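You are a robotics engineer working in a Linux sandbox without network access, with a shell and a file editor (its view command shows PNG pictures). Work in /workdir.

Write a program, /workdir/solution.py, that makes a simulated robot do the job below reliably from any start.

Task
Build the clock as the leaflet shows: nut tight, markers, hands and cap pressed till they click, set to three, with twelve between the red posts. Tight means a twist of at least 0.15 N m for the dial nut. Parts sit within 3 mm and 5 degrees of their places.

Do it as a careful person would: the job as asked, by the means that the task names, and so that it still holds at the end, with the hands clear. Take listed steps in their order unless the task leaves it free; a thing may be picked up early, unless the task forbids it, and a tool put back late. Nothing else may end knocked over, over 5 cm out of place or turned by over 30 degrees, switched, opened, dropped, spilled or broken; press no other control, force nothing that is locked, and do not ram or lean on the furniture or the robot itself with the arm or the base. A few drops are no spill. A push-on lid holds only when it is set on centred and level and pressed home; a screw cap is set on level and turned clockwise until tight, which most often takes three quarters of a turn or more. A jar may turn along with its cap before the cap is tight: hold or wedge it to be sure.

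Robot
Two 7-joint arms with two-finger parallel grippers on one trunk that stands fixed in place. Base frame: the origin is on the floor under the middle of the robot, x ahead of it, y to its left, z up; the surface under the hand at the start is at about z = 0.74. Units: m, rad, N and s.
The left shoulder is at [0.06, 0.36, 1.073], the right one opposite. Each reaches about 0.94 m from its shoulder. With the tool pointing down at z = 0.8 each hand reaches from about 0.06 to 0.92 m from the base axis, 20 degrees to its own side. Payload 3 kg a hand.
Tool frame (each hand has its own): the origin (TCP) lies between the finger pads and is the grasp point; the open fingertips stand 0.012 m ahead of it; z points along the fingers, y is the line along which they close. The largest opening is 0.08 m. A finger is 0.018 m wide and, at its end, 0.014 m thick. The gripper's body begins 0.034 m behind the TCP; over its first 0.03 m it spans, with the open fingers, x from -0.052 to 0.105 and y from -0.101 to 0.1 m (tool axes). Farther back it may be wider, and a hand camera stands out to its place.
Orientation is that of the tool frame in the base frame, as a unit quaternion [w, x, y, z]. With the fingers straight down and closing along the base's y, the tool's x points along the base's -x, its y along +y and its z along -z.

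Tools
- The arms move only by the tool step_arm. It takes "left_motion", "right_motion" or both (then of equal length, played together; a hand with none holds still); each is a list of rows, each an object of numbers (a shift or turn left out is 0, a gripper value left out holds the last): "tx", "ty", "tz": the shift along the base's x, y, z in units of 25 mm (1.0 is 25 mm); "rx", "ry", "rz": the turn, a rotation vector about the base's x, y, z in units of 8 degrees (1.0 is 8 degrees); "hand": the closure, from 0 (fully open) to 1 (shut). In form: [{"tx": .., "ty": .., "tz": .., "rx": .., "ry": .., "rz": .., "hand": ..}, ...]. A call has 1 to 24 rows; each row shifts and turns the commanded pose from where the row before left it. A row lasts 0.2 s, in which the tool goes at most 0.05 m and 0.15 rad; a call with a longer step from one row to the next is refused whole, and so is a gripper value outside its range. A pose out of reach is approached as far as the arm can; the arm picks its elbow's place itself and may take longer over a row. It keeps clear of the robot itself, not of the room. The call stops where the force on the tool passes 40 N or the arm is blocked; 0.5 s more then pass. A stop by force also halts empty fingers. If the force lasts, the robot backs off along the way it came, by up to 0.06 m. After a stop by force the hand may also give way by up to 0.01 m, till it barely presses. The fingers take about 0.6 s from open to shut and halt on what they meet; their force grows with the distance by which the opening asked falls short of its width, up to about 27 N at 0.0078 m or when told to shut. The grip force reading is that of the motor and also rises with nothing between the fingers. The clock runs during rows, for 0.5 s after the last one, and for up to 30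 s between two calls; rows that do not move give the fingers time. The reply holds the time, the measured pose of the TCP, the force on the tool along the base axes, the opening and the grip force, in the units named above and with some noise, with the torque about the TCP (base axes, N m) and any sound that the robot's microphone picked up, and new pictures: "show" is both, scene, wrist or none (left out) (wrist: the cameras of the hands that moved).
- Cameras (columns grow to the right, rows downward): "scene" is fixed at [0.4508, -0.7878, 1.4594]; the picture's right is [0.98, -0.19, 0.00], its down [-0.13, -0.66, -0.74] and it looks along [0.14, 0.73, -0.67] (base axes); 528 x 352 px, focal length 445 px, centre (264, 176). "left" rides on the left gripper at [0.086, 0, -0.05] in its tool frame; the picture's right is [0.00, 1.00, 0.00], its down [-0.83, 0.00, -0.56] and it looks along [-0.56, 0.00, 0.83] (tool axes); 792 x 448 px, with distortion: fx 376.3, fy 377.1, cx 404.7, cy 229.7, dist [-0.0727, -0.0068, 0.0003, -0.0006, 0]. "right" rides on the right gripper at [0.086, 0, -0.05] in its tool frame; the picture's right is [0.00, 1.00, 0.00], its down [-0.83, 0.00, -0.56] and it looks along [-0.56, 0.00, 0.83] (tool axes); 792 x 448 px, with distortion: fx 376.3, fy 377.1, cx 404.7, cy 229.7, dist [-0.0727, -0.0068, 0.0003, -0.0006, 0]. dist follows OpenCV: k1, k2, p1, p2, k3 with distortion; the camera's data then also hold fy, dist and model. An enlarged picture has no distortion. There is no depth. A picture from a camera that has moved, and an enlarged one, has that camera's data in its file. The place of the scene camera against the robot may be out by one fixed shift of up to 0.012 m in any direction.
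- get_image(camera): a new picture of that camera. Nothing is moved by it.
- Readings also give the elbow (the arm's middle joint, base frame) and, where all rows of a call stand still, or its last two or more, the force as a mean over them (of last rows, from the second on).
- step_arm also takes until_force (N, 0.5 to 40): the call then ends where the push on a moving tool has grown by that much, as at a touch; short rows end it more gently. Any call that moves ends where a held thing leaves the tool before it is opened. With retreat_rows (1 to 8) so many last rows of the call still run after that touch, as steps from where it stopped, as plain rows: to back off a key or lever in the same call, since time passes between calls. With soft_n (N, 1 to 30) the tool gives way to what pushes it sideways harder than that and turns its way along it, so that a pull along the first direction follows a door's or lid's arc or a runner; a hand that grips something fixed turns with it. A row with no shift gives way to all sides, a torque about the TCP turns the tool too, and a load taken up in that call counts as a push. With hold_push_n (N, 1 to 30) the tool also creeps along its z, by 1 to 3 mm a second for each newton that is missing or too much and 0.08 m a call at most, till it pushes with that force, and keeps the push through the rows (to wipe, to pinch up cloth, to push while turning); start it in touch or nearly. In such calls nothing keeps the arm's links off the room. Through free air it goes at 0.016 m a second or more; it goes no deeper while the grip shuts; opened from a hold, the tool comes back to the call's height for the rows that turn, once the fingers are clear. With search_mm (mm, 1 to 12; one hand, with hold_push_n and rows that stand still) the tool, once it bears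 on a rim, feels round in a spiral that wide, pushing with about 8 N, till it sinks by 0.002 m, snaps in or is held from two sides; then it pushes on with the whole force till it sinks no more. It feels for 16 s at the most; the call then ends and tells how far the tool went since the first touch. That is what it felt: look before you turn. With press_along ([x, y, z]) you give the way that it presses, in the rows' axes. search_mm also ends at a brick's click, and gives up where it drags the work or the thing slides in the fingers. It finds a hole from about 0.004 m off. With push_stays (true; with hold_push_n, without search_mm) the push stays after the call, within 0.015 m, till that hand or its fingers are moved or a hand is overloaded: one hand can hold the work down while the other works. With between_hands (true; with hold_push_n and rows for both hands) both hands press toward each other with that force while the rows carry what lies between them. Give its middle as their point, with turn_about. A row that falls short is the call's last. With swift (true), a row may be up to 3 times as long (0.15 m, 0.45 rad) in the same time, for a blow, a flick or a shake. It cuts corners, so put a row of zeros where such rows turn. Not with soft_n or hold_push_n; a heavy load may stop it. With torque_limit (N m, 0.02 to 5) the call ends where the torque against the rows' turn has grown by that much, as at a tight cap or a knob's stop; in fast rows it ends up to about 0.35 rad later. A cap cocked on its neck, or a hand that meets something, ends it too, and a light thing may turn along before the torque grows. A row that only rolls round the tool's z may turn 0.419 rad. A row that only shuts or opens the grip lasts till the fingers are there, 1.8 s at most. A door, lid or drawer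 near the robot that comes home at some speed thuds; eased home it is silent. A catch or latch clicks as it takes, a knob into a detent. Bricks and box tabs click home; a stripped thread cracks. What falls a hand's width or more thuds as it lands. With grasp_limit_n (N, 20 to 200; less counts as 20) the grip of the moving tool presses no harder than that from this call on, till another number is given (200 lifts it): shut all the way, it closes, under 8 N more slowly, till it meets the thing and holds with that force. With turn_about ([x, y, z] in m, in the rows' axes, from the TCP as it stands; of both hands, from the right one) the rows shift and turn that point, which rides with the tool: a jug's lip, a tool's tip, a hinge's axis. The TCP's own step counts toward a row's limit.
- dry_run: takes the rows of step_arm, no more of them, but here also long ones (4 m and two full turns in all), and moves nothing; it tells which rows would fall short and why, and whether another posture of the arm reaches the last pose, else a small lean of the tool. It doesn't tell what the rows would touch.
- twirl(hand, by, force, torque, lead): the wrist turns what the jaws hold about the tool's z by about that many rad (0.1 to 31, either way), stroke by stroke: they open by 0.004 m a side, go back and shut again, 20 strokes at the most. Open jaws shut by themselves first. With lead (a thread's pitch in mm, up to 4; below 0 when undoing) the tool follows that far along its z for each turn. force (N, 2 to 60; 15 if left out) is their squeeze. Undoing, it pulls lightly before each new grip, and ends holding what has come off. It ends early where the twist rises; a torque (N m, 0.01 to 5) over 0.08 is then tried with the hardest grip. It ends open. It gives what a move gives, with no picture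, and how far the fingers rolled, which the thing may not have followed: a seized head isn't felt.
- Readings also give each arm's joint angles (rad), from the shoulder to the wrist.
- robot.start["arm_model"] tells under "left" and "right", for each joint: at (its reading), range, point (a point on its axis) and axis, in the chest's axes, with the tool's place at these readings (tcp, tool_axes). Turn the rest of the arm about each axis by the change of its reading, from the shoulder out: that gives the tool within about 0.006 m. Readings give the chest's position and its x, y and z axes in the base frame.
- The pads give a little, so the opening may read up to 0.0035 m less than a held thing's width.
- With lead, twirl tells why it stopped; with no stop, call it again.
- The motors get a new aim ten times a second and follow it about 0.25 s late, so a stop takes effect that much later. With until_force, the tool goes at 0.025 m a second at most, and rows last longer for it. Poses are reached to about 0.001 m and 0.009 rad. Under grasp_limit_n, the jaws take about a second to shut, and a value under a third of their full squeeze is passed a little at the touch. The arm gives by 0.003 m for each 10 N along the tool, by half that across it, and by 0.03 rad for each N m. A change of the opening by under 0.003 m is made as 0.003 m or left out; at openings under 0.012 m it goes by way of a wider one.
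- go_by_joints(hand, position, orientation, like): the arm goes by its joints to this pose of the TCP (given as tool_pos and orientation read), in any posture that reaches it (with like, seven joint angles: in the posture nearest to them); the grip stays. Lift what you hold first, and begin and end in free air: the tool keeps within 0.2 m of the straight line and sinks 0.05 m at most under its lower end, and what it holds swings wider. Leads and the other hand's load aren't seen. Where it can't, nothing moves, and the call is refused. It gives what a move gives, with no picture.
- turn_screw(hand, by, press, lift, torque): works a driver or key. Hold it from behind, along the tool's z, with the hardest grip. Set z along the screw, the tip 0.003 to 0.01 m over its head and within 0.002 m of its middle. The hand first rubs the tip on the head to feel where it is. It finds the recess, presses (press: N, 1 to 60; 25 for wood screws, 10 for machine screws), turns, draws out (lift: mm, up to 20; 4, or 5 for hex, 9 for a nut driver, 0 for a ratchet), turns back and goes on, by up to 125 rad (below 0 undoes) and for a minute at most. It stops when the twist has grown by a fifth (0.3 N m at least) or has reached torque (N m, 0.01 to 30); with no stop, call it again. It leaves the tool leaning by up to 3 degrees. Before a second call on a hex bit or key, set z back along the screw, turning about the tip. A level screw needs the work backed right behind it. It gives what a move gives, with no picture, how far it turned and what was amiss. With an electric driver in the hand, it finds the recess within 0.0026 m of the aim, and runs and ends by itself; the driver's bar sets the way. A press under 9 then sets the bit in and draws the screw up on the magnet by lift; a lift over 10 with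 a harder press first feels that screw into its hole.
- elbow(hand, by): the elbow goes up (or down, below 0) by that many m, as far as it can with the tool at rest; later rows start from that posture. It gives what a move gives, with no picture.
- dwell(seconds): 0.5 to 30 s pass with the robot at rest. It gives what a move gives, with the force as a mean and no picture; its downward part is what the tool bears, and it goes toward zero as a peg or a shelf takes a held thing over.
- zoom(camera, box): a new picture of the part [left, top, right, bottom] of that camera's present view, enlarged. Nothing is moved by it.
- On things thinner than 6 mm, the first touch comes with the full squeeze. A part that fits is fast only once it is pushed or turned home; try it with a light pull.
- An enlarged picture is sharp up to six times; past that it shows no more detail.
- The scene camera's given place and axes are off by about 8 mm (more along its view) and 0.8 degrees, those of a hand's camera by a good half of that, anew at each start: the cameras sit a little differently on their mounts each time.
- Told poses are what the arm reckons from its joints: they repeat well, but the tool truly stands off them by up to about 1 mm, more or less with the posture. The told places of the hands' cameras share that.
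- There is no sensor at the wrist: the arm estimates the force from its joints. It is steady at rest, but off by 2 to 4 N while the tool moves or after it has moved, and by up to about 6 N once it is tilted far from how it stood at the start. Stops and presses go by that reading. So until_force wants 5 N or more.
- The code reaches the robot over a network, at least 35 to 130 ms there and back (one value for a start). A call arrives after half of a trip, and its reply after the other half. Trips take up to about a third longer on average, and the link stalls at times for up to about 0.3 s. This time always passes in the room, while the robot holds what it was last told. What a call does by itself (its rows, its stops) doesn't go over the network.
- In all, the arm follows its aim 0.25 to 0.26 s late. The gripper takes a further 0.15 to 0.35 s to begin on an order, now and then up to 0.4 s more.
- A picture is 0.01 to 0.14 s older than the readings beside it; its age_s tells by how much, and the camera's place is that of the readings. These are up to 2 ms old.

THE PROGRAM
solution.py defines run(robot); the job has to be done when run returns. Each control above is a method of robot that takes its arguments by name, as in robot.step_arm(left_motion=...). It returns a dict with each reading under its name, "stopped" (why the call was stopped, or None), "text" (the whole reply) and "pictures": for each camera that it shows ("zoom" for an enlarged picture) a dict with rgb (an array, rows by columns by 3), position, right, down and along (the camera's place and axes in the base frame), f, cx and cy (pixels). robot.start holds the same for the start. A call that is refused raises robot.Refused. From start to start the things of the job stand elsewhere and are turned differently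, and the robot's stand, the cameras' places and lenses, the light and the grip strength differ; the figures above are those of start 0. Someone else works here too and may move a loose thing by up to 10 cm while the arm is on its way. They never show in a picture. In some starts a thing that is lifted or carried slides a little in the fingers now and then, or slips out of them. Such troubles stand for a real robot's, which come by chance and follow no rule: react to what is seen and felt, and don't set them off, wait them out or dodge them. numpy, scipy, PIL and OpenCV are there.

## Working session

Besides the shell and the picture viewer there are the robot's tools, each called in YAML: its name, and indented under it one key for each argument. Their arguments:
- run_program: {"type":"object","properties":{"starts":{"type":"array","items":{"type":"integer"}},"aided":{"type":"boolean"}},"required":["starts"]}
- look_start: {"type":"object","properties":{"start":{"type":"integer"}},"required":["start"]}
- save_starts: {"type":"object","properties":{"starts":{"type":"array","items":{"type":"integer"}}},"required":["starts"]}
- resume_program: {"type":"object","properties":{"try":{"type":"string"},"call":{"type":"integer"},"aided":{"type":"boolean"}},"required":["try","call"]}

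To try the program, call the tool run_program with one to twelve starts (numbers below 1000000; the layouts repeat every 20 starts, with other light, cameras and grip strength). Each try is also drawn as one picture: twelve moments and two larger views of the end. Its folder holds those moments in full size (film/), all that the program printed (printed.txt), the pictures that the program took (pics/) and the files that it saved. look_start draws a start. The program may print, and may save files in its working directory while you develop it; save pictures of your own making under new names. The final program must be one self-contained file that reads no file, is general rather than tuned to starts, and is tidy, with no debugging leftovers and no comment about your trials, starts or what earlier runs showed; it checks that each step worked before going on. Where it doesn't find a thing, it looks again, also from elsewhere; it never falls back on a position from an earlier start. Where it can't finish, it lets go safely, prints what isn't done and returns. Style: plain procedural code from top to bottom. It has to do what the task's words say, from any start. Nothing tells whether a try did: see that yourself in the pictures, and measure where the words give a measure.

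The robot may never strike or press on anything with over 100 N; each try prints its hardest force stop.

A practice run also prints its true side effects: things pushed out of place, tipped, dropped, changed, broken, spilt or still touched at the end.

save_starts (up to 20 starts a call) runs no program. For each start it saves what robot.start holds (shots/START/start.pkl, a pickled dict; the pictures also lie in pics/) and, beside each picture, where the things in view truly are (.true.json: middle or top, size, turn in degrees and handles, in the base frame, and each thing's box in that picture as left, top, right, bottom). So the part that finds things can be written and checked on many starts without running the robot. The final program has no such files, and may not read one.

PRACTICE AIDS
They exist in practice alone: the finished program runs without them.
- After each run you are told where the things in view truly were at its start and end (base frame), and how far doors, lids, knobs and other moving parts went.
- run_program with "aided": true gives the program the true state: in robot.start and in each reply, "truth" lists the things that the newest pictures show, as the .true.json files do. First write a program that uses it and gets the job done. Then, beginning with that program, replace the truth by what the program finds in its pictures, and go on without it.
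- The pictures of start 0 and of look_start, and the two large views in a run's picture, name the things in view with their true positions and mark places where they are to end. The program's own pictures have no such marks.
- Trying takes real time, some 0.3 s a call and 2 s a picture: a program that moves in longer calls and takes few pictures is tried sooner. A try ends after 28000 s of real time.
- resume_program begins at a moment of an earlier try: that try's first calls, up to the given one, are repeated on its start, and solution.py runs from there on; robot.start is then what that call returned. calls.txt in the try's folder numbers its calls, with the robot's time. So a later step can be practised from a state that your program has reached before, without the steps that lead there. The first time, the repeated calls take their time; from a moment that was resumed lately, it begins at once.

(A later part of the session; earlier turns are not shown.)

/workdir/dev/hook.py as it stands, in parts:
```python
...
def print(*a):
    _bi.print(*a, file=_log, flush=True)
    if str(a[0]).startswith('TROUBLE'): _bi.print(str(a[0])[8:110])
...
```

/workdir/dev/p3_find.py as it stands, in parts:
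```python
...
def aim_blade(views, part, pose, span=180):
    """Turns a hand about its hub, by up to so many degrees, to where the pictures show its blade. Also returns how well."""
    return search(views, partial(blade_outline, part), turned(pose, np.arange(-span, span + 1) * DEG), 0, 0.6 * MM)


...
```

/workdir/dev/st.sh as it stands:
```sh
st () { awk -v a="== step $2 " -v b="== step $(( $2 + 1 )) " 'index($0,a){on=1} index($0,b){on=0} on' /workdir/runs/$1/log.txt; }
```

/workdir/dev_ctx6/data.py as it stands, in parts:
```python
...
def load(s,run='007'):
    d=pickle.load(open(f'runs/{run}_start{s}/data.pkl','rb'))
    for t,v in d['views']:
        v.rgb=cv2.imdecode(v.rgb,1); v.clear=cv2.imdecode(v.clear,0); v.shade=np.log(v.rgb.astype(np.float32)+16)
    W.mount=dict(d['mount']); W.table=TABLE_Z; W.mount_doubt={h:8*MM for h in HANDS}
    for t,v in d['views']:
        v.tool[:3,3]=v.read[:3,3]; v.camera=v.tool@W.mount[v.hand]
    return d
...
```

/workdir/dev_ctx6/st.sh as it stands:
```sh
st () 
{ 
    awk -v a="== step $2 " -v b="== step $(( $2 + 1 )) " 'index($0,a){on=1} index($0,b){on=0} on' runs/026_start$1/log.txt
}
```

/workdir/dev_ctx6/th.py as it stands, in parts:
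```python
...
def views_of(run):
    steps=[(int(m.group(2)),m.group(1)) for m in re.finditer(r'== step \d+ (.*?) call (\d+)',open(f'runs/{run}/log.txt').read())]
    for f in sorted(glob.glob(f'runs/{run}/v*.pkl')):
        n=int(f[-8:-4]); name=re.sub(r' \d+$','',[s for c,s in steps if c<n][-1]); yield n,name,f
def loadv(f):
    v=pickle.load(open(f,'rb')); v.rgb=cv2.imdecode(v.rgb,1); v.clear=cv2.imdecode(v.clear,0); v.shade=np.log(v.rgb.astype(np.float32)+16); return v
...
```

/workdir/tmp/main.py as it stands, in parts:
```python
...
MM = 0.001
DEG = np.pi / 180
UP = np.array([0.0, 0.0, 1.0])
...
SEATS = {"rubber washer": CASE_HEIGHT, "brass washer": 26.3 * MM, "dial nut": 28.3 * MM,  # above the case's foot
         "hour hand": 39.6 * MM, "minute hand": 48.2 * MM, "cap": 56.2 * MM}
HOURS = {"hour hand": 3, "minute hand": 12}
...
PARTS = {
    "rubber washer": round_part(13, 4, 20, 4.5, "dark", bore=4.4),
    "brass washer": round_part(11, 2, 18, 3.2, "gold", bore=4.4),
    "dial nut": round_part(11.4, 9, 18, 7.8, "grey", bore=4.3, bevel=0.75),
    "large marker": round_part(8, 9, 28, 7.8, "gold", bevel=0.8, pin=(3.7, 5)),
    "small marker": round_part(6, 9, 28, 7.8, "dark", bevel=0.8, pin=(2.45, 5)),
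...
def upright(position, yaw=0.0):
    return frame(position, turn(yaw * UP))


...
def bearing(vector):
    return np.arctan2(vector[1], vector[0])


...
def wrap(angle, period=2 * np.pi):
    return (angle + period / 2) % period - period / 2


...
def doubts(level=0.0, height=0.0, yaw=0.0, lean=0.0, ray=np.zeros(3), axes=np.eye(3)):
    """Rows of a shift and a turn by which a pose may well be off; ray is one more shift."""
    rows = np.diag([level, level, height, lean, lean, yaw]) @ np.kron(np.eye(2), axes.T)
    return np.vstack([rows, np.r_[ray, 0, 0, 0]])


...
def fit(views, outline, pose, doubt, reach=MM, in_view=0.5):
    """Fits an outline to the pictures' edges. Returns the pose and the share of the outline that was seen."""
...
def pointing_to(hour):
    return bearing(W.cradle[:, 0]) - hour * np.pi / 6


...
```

View /workdir/tmp/a.png

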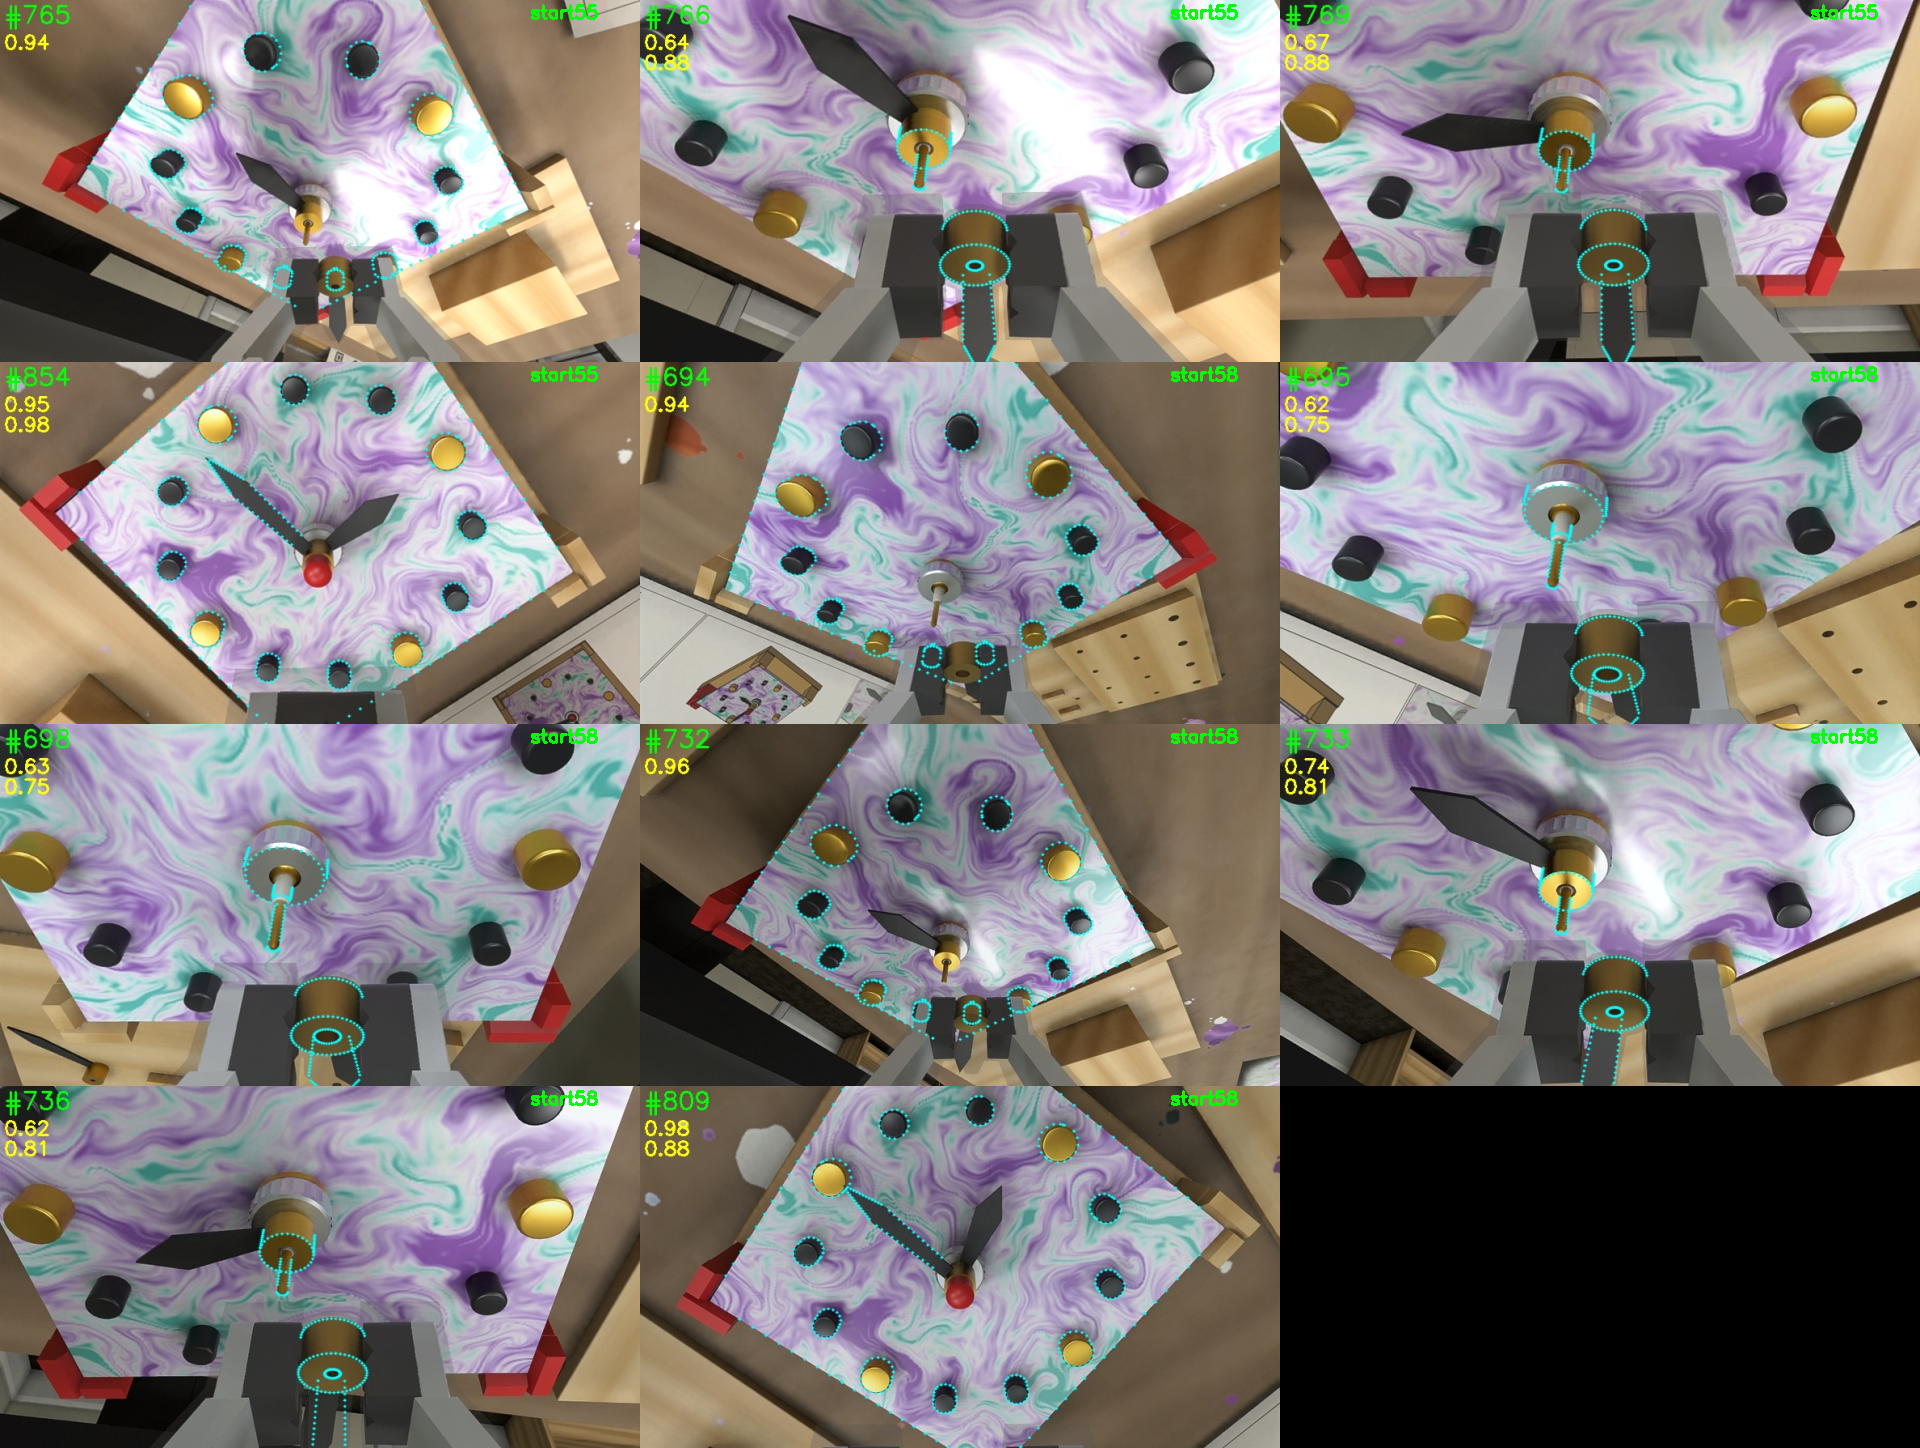

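```bash
cd /workdir; grep -l "snap, snap" runs/*/log.txt; cat > dev/t28.py <<'E'
exec(open('dev/th.py').read())
import sys
for s in sys.argv[1:]:
    run=f'040_start{s}'
    ck=sorted(glob.glob(f'runs/{run}/ck*.pkl'),key=lambda f:int(f.split('ck')[-1][:-4]))
    vars(W).update(pickle.load(open(f'runs/{run}/ck20.pkl','rb'))[1])
    print('---',s, 'twelve at',round(pointing_to(12)/DEG))
    k=0
    for n,name,f in views_of(run):
        if name not in ('hour hand','minute hand','cap','last look at the clock'): continue
        v=loadv(f)
        if not any(m[0]=='dial_outline' for m in v.marks): continue
        k+=name.startswith('last')
        if k>2: continue
        P=[p for m,(p,_) in v.marks.items() if m[0]=='dial_outline'][0]
        yaw=pointing_to(12)+wrap(bearing(P[:,0])-pointing_to(12),np.pi/2)
        out=[]
        for kind,hour in HOURS.items():
            part=PARTS[kind]; foot=P[:3,3]+(SEATS[kind]-25.5*MM)*UP
            pose,sc=aim_blade([v],part,upright(foot+part.height*UP,yaw-hour*np.pi/6),30)
            pose,seen=fit([v],partial(blade_outline,part),pose,doubts(.3*MM,MM,yaw=3*DEG))
            out.append(f"{kind[:4]} {wrap(bearing(pose[:,0])-yaw+hour*np.pi/6)/DEG:6.1f} ({sc:.2f} {seen:.2f})")
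        print(n,name[:6],*out)
E
python3 dev/t28.py 55 64 73 65 70
```

```text
runs/040_start55/log.txt
runs/040_start61/log.txt
runs/040_start65/log.txt
--- 55 twelve at -182
729 hour h hour   -3.8 (0.38 0.63) minu  -17.1 (0.12 0.35)
765 minute hour   -1.4 (0.90 0.88) minu  -29.5 (0.18 0.38)
796 cap hour    1.4 (0.89 0.88) minu   -2.0 (0.88 0.81)
808 cap hour    0.6 (0.83 0.77) minu    2.7 (0.83 0.75)
819 last l hour    1.5 (0.85 0.65) minu    7.8 (0.84 0.85)
826 last l hour    1.3 (0.71 0.79) minu    8.1 (0.89 0.92)
--- 64 twelve at -279
839 hour h hour  -11.1 (0.14 0.31) minu   25.3 (0.26 0.69)
851 hour h hour   -0.2 (0.93 1.00) minu   23.5 (0.26 0.42)
898 minute hour   -0.5 (0.85 1.00) minu   30.1 (0.27 0.40)
912 minute hour   -0.7 (0.78 0.88) minu    2.3 (0.82 0.67)
927 minute hour   -0.7 (0.80 0.90) minu    2.1 (0.70 0.58)
942 minute hour   -0.7 (0.80 0.85) minu   -1.3 (0.69 0.48)
968 cap hour    1.7 (0.73 0.79) minu   -5.4 (0.88 0.85)
982 last l hour   -0.6 (0.86 0.94) minu   -6.4 (0.94 0.73)
989 last l hour   -0.5 (0.96 1.00) minu   -7.1 (0.73 0.83)
--- 73 twelve at -360
769 hour h hour  -11.2 (0.20 0.56) minu  -26.9 (0.00 0.17)
776 hour h hour   21.8 (0.12 0.12) minu   17.1 (0.11 0.33)
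811 hour h hour  -11.6 (0.19 0.44) minu  -26.2 (0.14 0.42)
826 hour h hour   -0.6 (0.98 0.90) minu    2.3 (0.05 0.33)
862 minute hour   -0.1 (0.80 0.72) minu   29.5 (0.14 0.30)
874 minute hour   -1.4 (0.93 0.85) minu   -3.3 (0.48 0.48)
878 minute hour   -0.3 (0.73 0.92) minu    3.1 (0.57 0.60)
891 minute hour   -1.3 (0.93 0.85) minu   -9.4 (0.37 0.71)
895 minute hour   -0.3 (0.73 0.92) minu   -6.7 (0.54 0.67)
923 cap hour   -2.9 (0.64 0.62) minu   -7.3 (0.65 0.62)
936 cap hour   -1.2 (0.90 0.85) minu   -7.7 (0.53 0.96)
947 last l hour   -0.6 (0.89 0.94) minu   -8.0 (0.76 0.74)
954 last l hour   -0.5 (0.97 1.00) minu   -8.1 (0.73 0.71)
--- 65 twelve at -530
690 hour h hour   -6.2 (0.39 0.76) minu  -23.7 (0.16 0.48)
705 hour h hour    0.7 (0.89 0.52) minu  -12.2 (0.08 0.31)
753 minute hour    0.7 (0.84 0.98) minu  -14.5 (0.09 0.31)
757 minute hour    1.4 (0.78 0.98) minu   23.8 (0.19 0.29)
795 minute hour   -0.3 (0.89 0.75) minu  -25.0 (0.19 0.50)
845 cap hour    1.7 (0.83 0.96) minu   -2.2 (0.68 0.69)
857 cap hour    0.5 (0.86 0.98) minu   -1.1 (0.75 0.67)
868 last l hour    0.1 (0.73 0.60) minu   -1.1 (0.85 0.75)
--- 70 twelve at -539
663 hour h hour   12.9 (0.35 0.53) minu  -19.2 (0.19 0.56)
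693 minute hour   -1.8 (0.92 0.96) minu  -30.3 (0.21 0.46)
722 cap hour    0.0 (0.94 0.98) minu   -1.4 (0.89 0.96)
736 last l hour   -0.5 (0.94 1.00) minu   -1.3 (0.77 0.73)
```

```bash
cd /workdir; for s in 55 56 57 58 70 61 64 65 67 73; do echo "--- $s: $(grep -o 'snap' runs/040_start$s/log.txt | wc -l) snaps"; awk '/^== step/{st=$3} /heard/{ if (st>=19 || $0 ~ /snap, snap/ || $0 !~ /snap/) print st, $0}' runs/040_start$s/log.txt | sed "s/'press_along': \[0, 0, -1\]//" | cut -c1-210; done
```

```text
--- 55: 16 snaps
19   #736 t1096 step_arm 8 {'hold_push_n': 20, } r [ 602.3 -171.2  823.9] F[-5.  0. 18.] w13.0 heard: snap
20   #773 t1144 step_arm 8 {'hold_push_n': 20, } l [ 602.8 -171.3  833.5] F[-6.  5. 21.] w13.0 heard: snap
20   #774 t1146 step_arm 1{'hand': 0.7125}  l [ 602.8 -171.5  834. ] F[-0. -1.  1.] w23.0 heard: pop
21   #813 t1196 step_arm 8 {'hold_push_n': 28, } l [ 604.3 -170.7  853.3] F[-9.  8. 28.] w0.0 heard: snap, snap
--- 56: 15 snaps
19   #739 t1084 step_arm 8 {'hold_push_n': 28, } r [521.3 -59.5 833.6] F[-9. -7. 28.] w6.6 heard: snap
20   #770 t1126 step_arm 8 {'hold_push_n': 20, } l [520.2 -61.4 833.8] F[-5.  2. 20.] w13.2 heard: snap
21   #797 t1156 step_arm 8 {'hold_push_n': 20, } l [521.  -61.2 842.5] F[-4.  4. 19.] w10.9 heard: snap
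--- 57: 15 snaps
17   #657 t922 step_arm 1{'hand': 0.7424999999999999}  l [590.6  72.3 813.9] F[-2.  1.  2.] w20.6 heard: pop 
19   #721 t1000 step_arm 8 {'hold_push_n': 20, } r [625.4   9.4 823.3] F[-6. -1. 19.] w13.2 heard: snap 
20   #751 t1041 step_arm 8 {'hold_push_n': 20, } l [626.    8.6 834.1] F[-8.  4. 19.] w13.0 heard: snap 
21   #791 t1088 step_arm 8 {'hold_push_n': 28, } l [627.2   9.  853.5] F[-8.  5. 29.] w0.0 heard: snap 
--- 58: 15 snaps
19   #701 t984 step_arm 8 {'hold_push_n': 20, } r [573.1 -76.7 825.2] F[-5. -5. 20.] w12.4 heard: snap 
20   #739 t1032 step_arm 8 {'hold_push_n': 20, } l [572.9 -77.2 833.7] F[-6.  5. 20.] w12.7 heard: snap 
21   #767 t1064 step_arm 8 {'hold_push_n': 20, } l [573.6 -77.2 842.5] F[-6.  4. 19.] w10.5 heard: snap 
--- 70: 15 snaps
19   #670 t968 step_arm 8 {'hold_push_n': 20, } r [ 512.4 -119.3  825.2] F[-3. -4. 20.] w12.9 heard: snap
20   #701 t1014 step_arm 8 {'hold_push_n': 20, } l [ 510.9 -118.8  834.7] F[-3.  9. 20.] w12.9 heard: snap
21   #729 t1047 step_arm 8 {'hold_push_n': 20, } l [ 512.  -118.9  843.2] F[-2.  6. 19.] w10.9 heard: snap
--- 61: 16 snaps
11   #482 t780 step_arm 1{'hand': 0.74375}  l [530.1 -70.3 813.4] F[ 0.  1. -0.] w20.7 heard: pop
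19   #712 t1087 step_arm 8 {'hold_push_n': 20, } r [480.7 -17.6 823.7] F[-6. -4. 18.] w13.2 heard: snap
20   #745 t1138 step_arm 8 {'hold_push_n': 20, } l [479.8 -18.8 833.1] F[-5.  7. 19.] w13.2 heard: snap
20   #746 t1140 step_arm 1{'hand': 0.71}  l [479.8 -18.9 834.3] F[ 0.  1. -2.] w23.1 heard: pop
21   #782 t1184 step_arm 8 {'hold_push_n': 28, } l [480.9 -18.1 852.6] F[-6.  4. 28.] w0.0 heard: snap, snap
--- 64: 15 snaps
7   #405 t634 step_arm 9  l [562.1 167.7 879.8] F[-0. -0.  0.] w0.0 heard: thud stopped in row 3 (left hand): the held thing left the tool; the commanded pose is now the measured one
10   #568 t822 step_arm 1{'hand': 0.6925}  l [605.3   9.  813. ] F[0. 0. 0.] w24.5 heard: pop
19   #856 t1179 step_arm 8 {'hold_push_n': 28, } r [676.8  -2.  833.5] F[-9. -3. 28.] w6.8 heard: snap
20   #947 t1289 step_arm 8 {'hold_push_n': 30, } l [675.8  -2.5 841.8] F[-9.  9. 30.] w5.9 heard: snap
21   #975 t1322 step_arm 8 {'hold_push_n': 20, } l [675.9  -2.5 841.9] F[-5.  4. 20.] w10.9 heard: snap
--- 65: 16 snaps
19   #710 t1009 step_arm 8 {'hold_push_n': 28, } r [683.8 -63.6 833. ] F[-8. -3. 28.] w6.3 heard: snap
20   #803 t1130 step_arm 8 {'hold_push_n': 20, } l [679.7 -64.9 833.9] F[-5.  6. 20.] w12.9 heard: snap
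20   #804 t1132 step_arm 1{'hand': 0.71375}  l [679.6 -64.9 834.6] F[1. 1. 1.] w22.9 heard: pop
21   #862 t1194 step_arm 8 {'hold_push_n': 28, } l [685.9 -63.8 853.8] F[-8.  4. 27.] w0.0 heard: snap, snap
--- 67: 13 snaps
9   #481 t754 step_arm 1{'hand': 0.69125}  l [ 496.8 -130.6  813.4] F[ 0. -2. -2.] w24.6 heard: pop
19   #779 t1114 step_arm 8 {'hold_push_n': 30, } r [ 566.3 -124.6  833.3] F[-10.  -2.  29.] w6.3 heard: snap
--- 73: 15 snaps
19   #831 t1217 step_arm 8 {'hold_push_n': 28, } r [584.3 -85.9 833.3] F[-10.  -4.  28.] w6.3 heard: snap 
20   #902 t1307 step_arm 8 {'hold_push_n': 30, } l [585.3 -89.3 842.1] F[-4.  8. 30.] w6.5 heard: snap 
21   #941 t1357 step_arm 8 {'hold_push_n': 28, } l [584.2 -87.9 853.2] F[-6.  9. 28.] w0.0 heard: snap 
```

```bash
cd /workdir; for f in runs/*/log.txt; do a=$(grep -c "heard: .*snap" $f); b=$(grep -c "heard: .*pop" $f); [ $a -gt 0 ] && echo -n "$(echo $f | cut -c6-16 | sed 's/_start/-/; s/\/.*//'):$b/$a "; done; echo; grep -h "heard:" runs/*/log.txt | sed 's/.*heard: //' | awk '{print $1,$2}' | sort | uniq -c | sort -rn | head -20; grep -h -B4 -A1 "heard: .*pop" runs/*/log.txt | sed "s/'press_along': \[0, 0, -1\]/PA/" | cut -c1-150 | head -120
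```

```text
022-14:0/2 023-14:0/15 024-0:1/15 024-6:0/15 025-26:0/15 025-3:0/15 026-21:0/15 026-22:2/15 026-24:0/15 026-25:0/15 026-27:0/15 026-28:0/15 026-30:0/13 026-31:0/14 026-32:0/15 026-33:0/14 028-28:0/1 032-50:0/8 034-50:0/8 037-59:0/15 039-59:0/3 040-55:1/15 040-56:0/15 040-57:1/15 040-58:0/15 040-61:2/15 040-64:1/15 040-65:1/15 040-67:1/13 040-70:0/15 040-73:0/15 
    374 snap 
     15 snap hardest
     10 pop 
      9 snap stops
      5 snap stopped
      3 snap, snap
      2 thud 
      1 thud stopped
  #379 t615 step_arm 6 {'until_force': 6.0} r [ 672.  -188.3  814.2] F[-1.  1.  1.] w14.4 stopped in row 6 (right hand): the force on the tool changed
   down [ 0.7  -0.15  0.63]
  #380 t617 step_arm 8 {'hold_push_n': 20} r [ 672.5 -187.9  812.2] F[-6. -1. 20.] w14.9 heard: snap
   pushed 1
  #381 t619 step_arm 1{'hand': 0.7}  r [ 672.6 -188.   813.1] F[0. 1. 1.] w23.8 heard: pop
  #382 t620 step_arm 2  r [ 671.5 -188.   831.9] F[-0.  2. -1.] w23.8 
--
  #302 t550 step_arm 7 {'until_force': 6.0} l [665.4 -74.8 813.5] F[-1. -1.  5.] w14.5 
   down [ 0.78 -0.27  0.64]
  #303 t552 step_arm 8 {'hold_push_n': 20} l [665.7 -74.7 812.3] F[-6.  4. 19.] w14.5 heard: snap
   pushed 1
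  #304 t554 step_arm 1{'hand': 0.69375}  l [665.7 -74.9 813. ] F[-1. -0.  0.] w24.6 heard: pop
  #305 t556 step_arm 2  l [665.  -74.1 830.7] F[ 1. -1.  0.] w24.6 
--
  #387 t641 step_arm 7 {'until_force': 6.0} l [602.5   7.1 813.6] F[-0.  1.  2.] w14.5  stopped in row 7 (left hand): the force on the tool changed by
   down [0.92 0.15 0.83]
  #388 t643 step_arm 8 {'hold_push_n': 20} l [602.5   6.9 812.3] F[-5.  3. 19.] w14.8 heard: snap 
   pushed 1
  #389 t645 step_arm 1{'hand': 0.69}  l [602.6   6.8 812.8] F[ 1. -1.  1.] w24.9 heard: pop 
  #390 t646 step_arm 2  l [602.1   7.2 832.9] F[ 1. -2.  0.] w24.9 
--
   down [-0.59  0.61 -0.44]
   down [-0.59  0.61 -0.44]
  #773 t1144 step_arm 8 {'hold_push_n': 20, PA} l [ 602.8 -171.3  833.5] F[-6.  5. 21.] w13.0 heard: snap
   pushed 1
  #774 t1146 step_arm 1{'hand': 0.7125}  l [ 602.8 -171.5  834. ] F[-0. -1.  1.] w23.0 heard: pop
  #775 t1147 step_arm 2  l [ 601.9 -170.7  852. ] F[-0. -0.  1.] w23.0 
--
  #655 t918 step_arm 7 {'until_force': 6.0} l [590.7  72.4 813.9] F[-3.  0.  2.] w10.6  stopped in row 7 (left hand): the force on the tool changed by
   down [0.39 0.23 1.03]
  #656 t920 step_arm 8 {'hold_push_n': 20, PA} l [590.6  72.6 812.8] F[-11.   5.  21.] w10.6 heard: snap 
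   pushed 1
  #657 t922 step_arm 1{'hand': 0.7424999999999999}  l [590.6  72.3 813.9] F[-2.  1.  2.] w20.6 heard: pop 
  #658 t923 step_arm 2  l [590.   72.5 835. ] F[-2.  2.  0.] w20.6 
--
  #480 t775 step_arm 7 {'until_force': 6.0} l [529.9 -69.5 813.7] F[ 1. -0.  2.] w10.5 stopped in row 7 (left hand): the force on the tool changed by 
   down [0.04 0.5  1.38]
  #481 t778 step_arm 8 {'hold_push_n': 20, PA} l [530.1 -70.1 812.6] F[-6.  6. 20.] w10.5 heard: snap
   pushed 1
  #482 t780 step_arm 1{'hand': 0.74375}  l [530.1 -70.3 813.4] F[ 0.  1. -0.] w20.7 heard: pop
  #483 t782 step_arm 2  l [529.8 -70.4 832.2] F[ 0.  0. -1.] w20.7 
--
  #744 t1136 step_arm 12 {'until_force': 6.0} l [479.5 -18.4 834.9] F[-0.  1.  1.] w13.2 stopped in row 12 (left hand): the force on the tool changed 
   down [-0.34 -0.54 -0.43]
  #745 t1138 step_arm 8 {'hold_push_n': 20, PA} l [479.8 -18.8 833.1] F[-5.  7. 19.] w13.2 heard: snap
   pushed 1
  #746 t1140 step_arm 1{'hand': 0.71}  l [479.8 -18.9 834.3] F[ 0.  1. -2.] w23.1 heard: pop
  #747 t1141 step_arm 2  l [479.9 -17.9 854.1] F[ 1. -1. -1.] w23.1 
--
  #566 t818 step_arm 7 {'until_force': 6.0} l [605.    9.3 813.4] F[ 0. -0.  1.] w14.6 stopped in row 7 (left hand): the force on the tool changed by 
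   down [ 0.65 -0.23 -0.01]
  #567 t820 step_arm 8 {'hold_push_n': 20, PA} l [605.4   9.1 812.1] F[-5.  4. 19.] w14.6 heard: snap
   pushed 1
  #568 t822 step_arm 1{'hand': 0.6925}  l [605.3   9.  813. ] F[0. 0. 0.] w24.5 heard: pop
  #569 t823 step_arm 2  l [604.7   9.1 832.3] F[1. 1. 0.] w24.5 
--
   down [-0.48 -0.11  0.1 ]
   down [-0.48 -0.11  0.1 ]
  #803 t1130 step_arm 8 {'hold_push_n': 20, PA} l [679.7 -64.9 833.9] F[-5.  6. 20.] w12.9 heard: snap
   pushed 1
  #804 t1132 step_arm 1{'hand': 0.71375}  l [679.6 -64.9 834.6] F[1. 1. 1.] w22.9 heard: pop
  #805 t1133 step_arm 2  l [678.8 -65.3 853.4] F[-0.  0. -1.] w22.9 
--
   down [ 0.6   0.13 -0.59]
   down [ 0.6   0.13 -0.59]
  #480 t752 step_arm 8 {'hold_push_n': 20, PA} l [ 496.7 -130.7  812.5] F[-7.  6. 19.] w14.7 heard: snap
   pushed 1
  #481 t754 step_arm 1{'hand': 0.69125}  l [ 496.8 -130.6  813.4] F[ 0. -2. -2.] w24.6 heard: pop
  #482 t755 step_arm 2  l [ 497.  -130.1  832.8] F[-2. -2. -3.] w24.6 
```

```bash
cd /workdir; . dev/st.sh; f() { st 040_start$1 $2 | grep -vE "step_arm [0-9]+  |go_by|'hand'|   part|dial" | cut -c1-170; }; f 67 19; f 67 20 | head -30; for f in runs/0{24,25,26,37,40}*/log.txt; do echo -n "$(echo $f | cut -c6-16): "; awk '/^== step/{st=$3} /pushed/{printf "%s%s", (st==19?" | ":""), $2}' $f; echo; done
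```

```text
== step 19 hour hand call 718 real 704 elbow y 0.30
  #735 t1049 step_arm 6 {'until_force': 6.0} r [ 465.9 -379.2  761.6] F[0. 1. 1.] w23.9 
   grip [ 0.77 -0.01  4.84] 12 False
   held -1.08 [0.13 0.07 4.81] 0.2 0.63
   held -0.67 [0.37 0.12 4.83] 5.7 0.55
   SLID? [ 0.32  0.07 -0.66] 0 0.7
   shaft [ 0.38 -0.89 -0.4 ] 0.69 0.56
  #748 t1066 step_arm 17 {'until_force': 6.0} r [ 567.1 -125.5  832.3] F[ 0. -0.  1.] w13.0 stopped in row 13 (right hand): the force on the tool changed by as much as wa
   down [ 0.78 -0.83  6.03]
  #749 t1074 step_arm 8 {'hold_push_n': 8, 'press_along': [0, 0, -1], 'search_mm': 2.5} r [ 566.  -124.6  824.2] F[0. 1. 1.] w12.6 the right tool went since the first tou
   down [-0.32  0.07 -2.07]
   down [-0.32  0.07 -2.07]
  #750 t1076 step_arm 8 {'hold_push_n': 20, 'press_along': [0, 0, -1]} r [ 566.5 -124.6  823.7] F[-6. -1. 20.] w12.6 
   pushed 0
   sits [ 0.18 -0.9   0.76] 14.6 0.8 0.65 0.96
  #764 t1094 step_arm 11 {'until_force': 6.0} r [ 565.8 -125.8  830.1] F[0. 1. 2.] w22.5 
  #766 t1096 step_arm 2 {'torque_limit': 0.25} r [ 566.2 -126.2  829.5] F[0. 1. 0.] w12.8 
   sits [ 0.12 -1.1   0.16] 0.1 0.77 0.69 0.97
  #778 t1112 step_arm 20 {'until_force': 6.0} r [ 566.3 -124.9  834.5] F[0. 0. 0.] w5.9 stopped in row 20 (right hand): the force on the tool changed by as much as was as
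  #779 t1114 step_arm 8 {'hold_push_n': 30, 'press_along': [0, 0, -1]} r [ 566.3 -124.6  833.3] F[-10.  -2.  29.] w6.3 heard: snap
   top press [ 0.63  0.78 -0.78] 1
== step 20 minute hand call 781 real 768 elbow y 0.38
  #802 t1141 step_arm 6 {'until_force': 6.0} l [678.2 175.9 762.3] F[-1. -2. -1.] w23.5 
   grip [-0.08 -0.    5.15] 90 False
   held -0.4 [-0.32  0.    5.15] -0.1 0.87
   held -0.43 [-0.34 -0.05  5.14] -0.1 0.88
   shaft [-0.21 -1.6  -0.39] 0.92 0.67
  #816 t1161 step_arm 12 {'until_force': 6.0} l [ 566.6 -125.6  846.9] F[-2. -5. -2.] w13.2 stopped in row 6 (left hand): the force on the tool changed by as much as was 
   down [-0.37 -0.33 11.08]
  #817 t1164 step_arm 8 {'hold_push_n': 8, 'press_along': [0, 0, -1], 'search_mm': 2.5} l [ 566.2 -125.2  836.2] F[-1. -1. -2.] w13.2 the left tool went since the first t
   down [-0.77  0.07  0.38]
   down [-0.77  0.07  0.38]
  #818 t1166 step_arm 8 {'hold_push_n': 20, 'press_along': [0, 0, -1]} l [ 566.9 -125.5  833.3] F[-7.  4. 19.] w13.2 
   pushed 0
   sits [-0.18 -0.63  2.59] -0.7 0.59 0.67 0.52
   sits [-0.16  0.09  3.22] 4.9 0.46 0.8 0.66
  #835 t1189 step_arm 10 {'until_force': 6.0} l [ 565.8 -123.8  840.3] F[-3. -2. -0.] w23.1 
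  #837 t1191 step_arm 1 {'torque_limit': 0.25} l [ 565.9 -123.9  840.2] F[-1. -2. -1.] w12.6 
   sits [ 0.05 -0.71  3.17] -5.3 0.48 0.66 0.33
   sits [0.28 0.09 3.59] 0.1 0.41 0.78 0.61
TROUBLE minute hand: the minute hand is not in its place
   cradle [ 566.07 -123.88  740.28] 5.5 0.83
   sits [-0.19 -0.61  2.53] -5.3 0.59 0.69 0.35
   sits [-0.06  0.09  2.73] -0.4 0.44 0.77 0.62
   stray minute hand [ 650.8  -126.4   805.43] [ 660.67 -116.27  799.39] 83 -174 0.66 False
   stray minute hand [570.59 -56.37 805.43] [559.17 -52.04 804.39] 2 -75 0.5 True
   stray minute hand [ 608.5  -333.5   756.75] [ 603.87 -324.92  765.04] 75 -135 0.03 False
   stray minute hand [ 649.42 -108.77  805.43] [ 653.39 -126.98  794.96] 90 6 0.54 False
   stray minute hand [531.   -21.5  756.75] [521.45 -28.9  744.46] 88 96 0.54 False
   stray minute hand [491.5  -25.5  756.75] [495.45 -29.53 749.89] 85 96 0.56 False
   stray minute hand [ 574.48 -160.8   805.4 ] [ 569.78 -159.94  814.94] 75 -150 0.53 False
024_start0/: 111111111111 | 111
024_start3/: 
024_start6/: 111111111111 | 011
024_start9/: 
025_start26: 1110110101111 | 111
025_start3/: 111111111111 | 001
025_start9/: 
026_start21: 111111111111 | 111
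026_start22: 101110011111 | 001
026_start24: 111111111111 | 111
026_start25: 111111111111 | 101
026_start27: 001111111111 | 101
026_start28: 000010111111 | 001
026_start30: 111110111111 | 1
026_start31: 111111111111 | 11
026_start32: 111111111111 | 011
026_start33: 111111111111 | 11
037_start59: 111111111111 | 111
040_start55: 101111111111 | 110
040_start56: 111111111111 | 011
040_start57: 111101110111 | 110
040_start58: 111111111111 | 111
040_start61: 001111111111 | 110
040_start64: 010110110111 | 001
040_start65: 110011111111 | 010
040_start67: 101111111111 | 00
040_start70: 111111111111 | 111
040_start73: 000011111111 | 000
```

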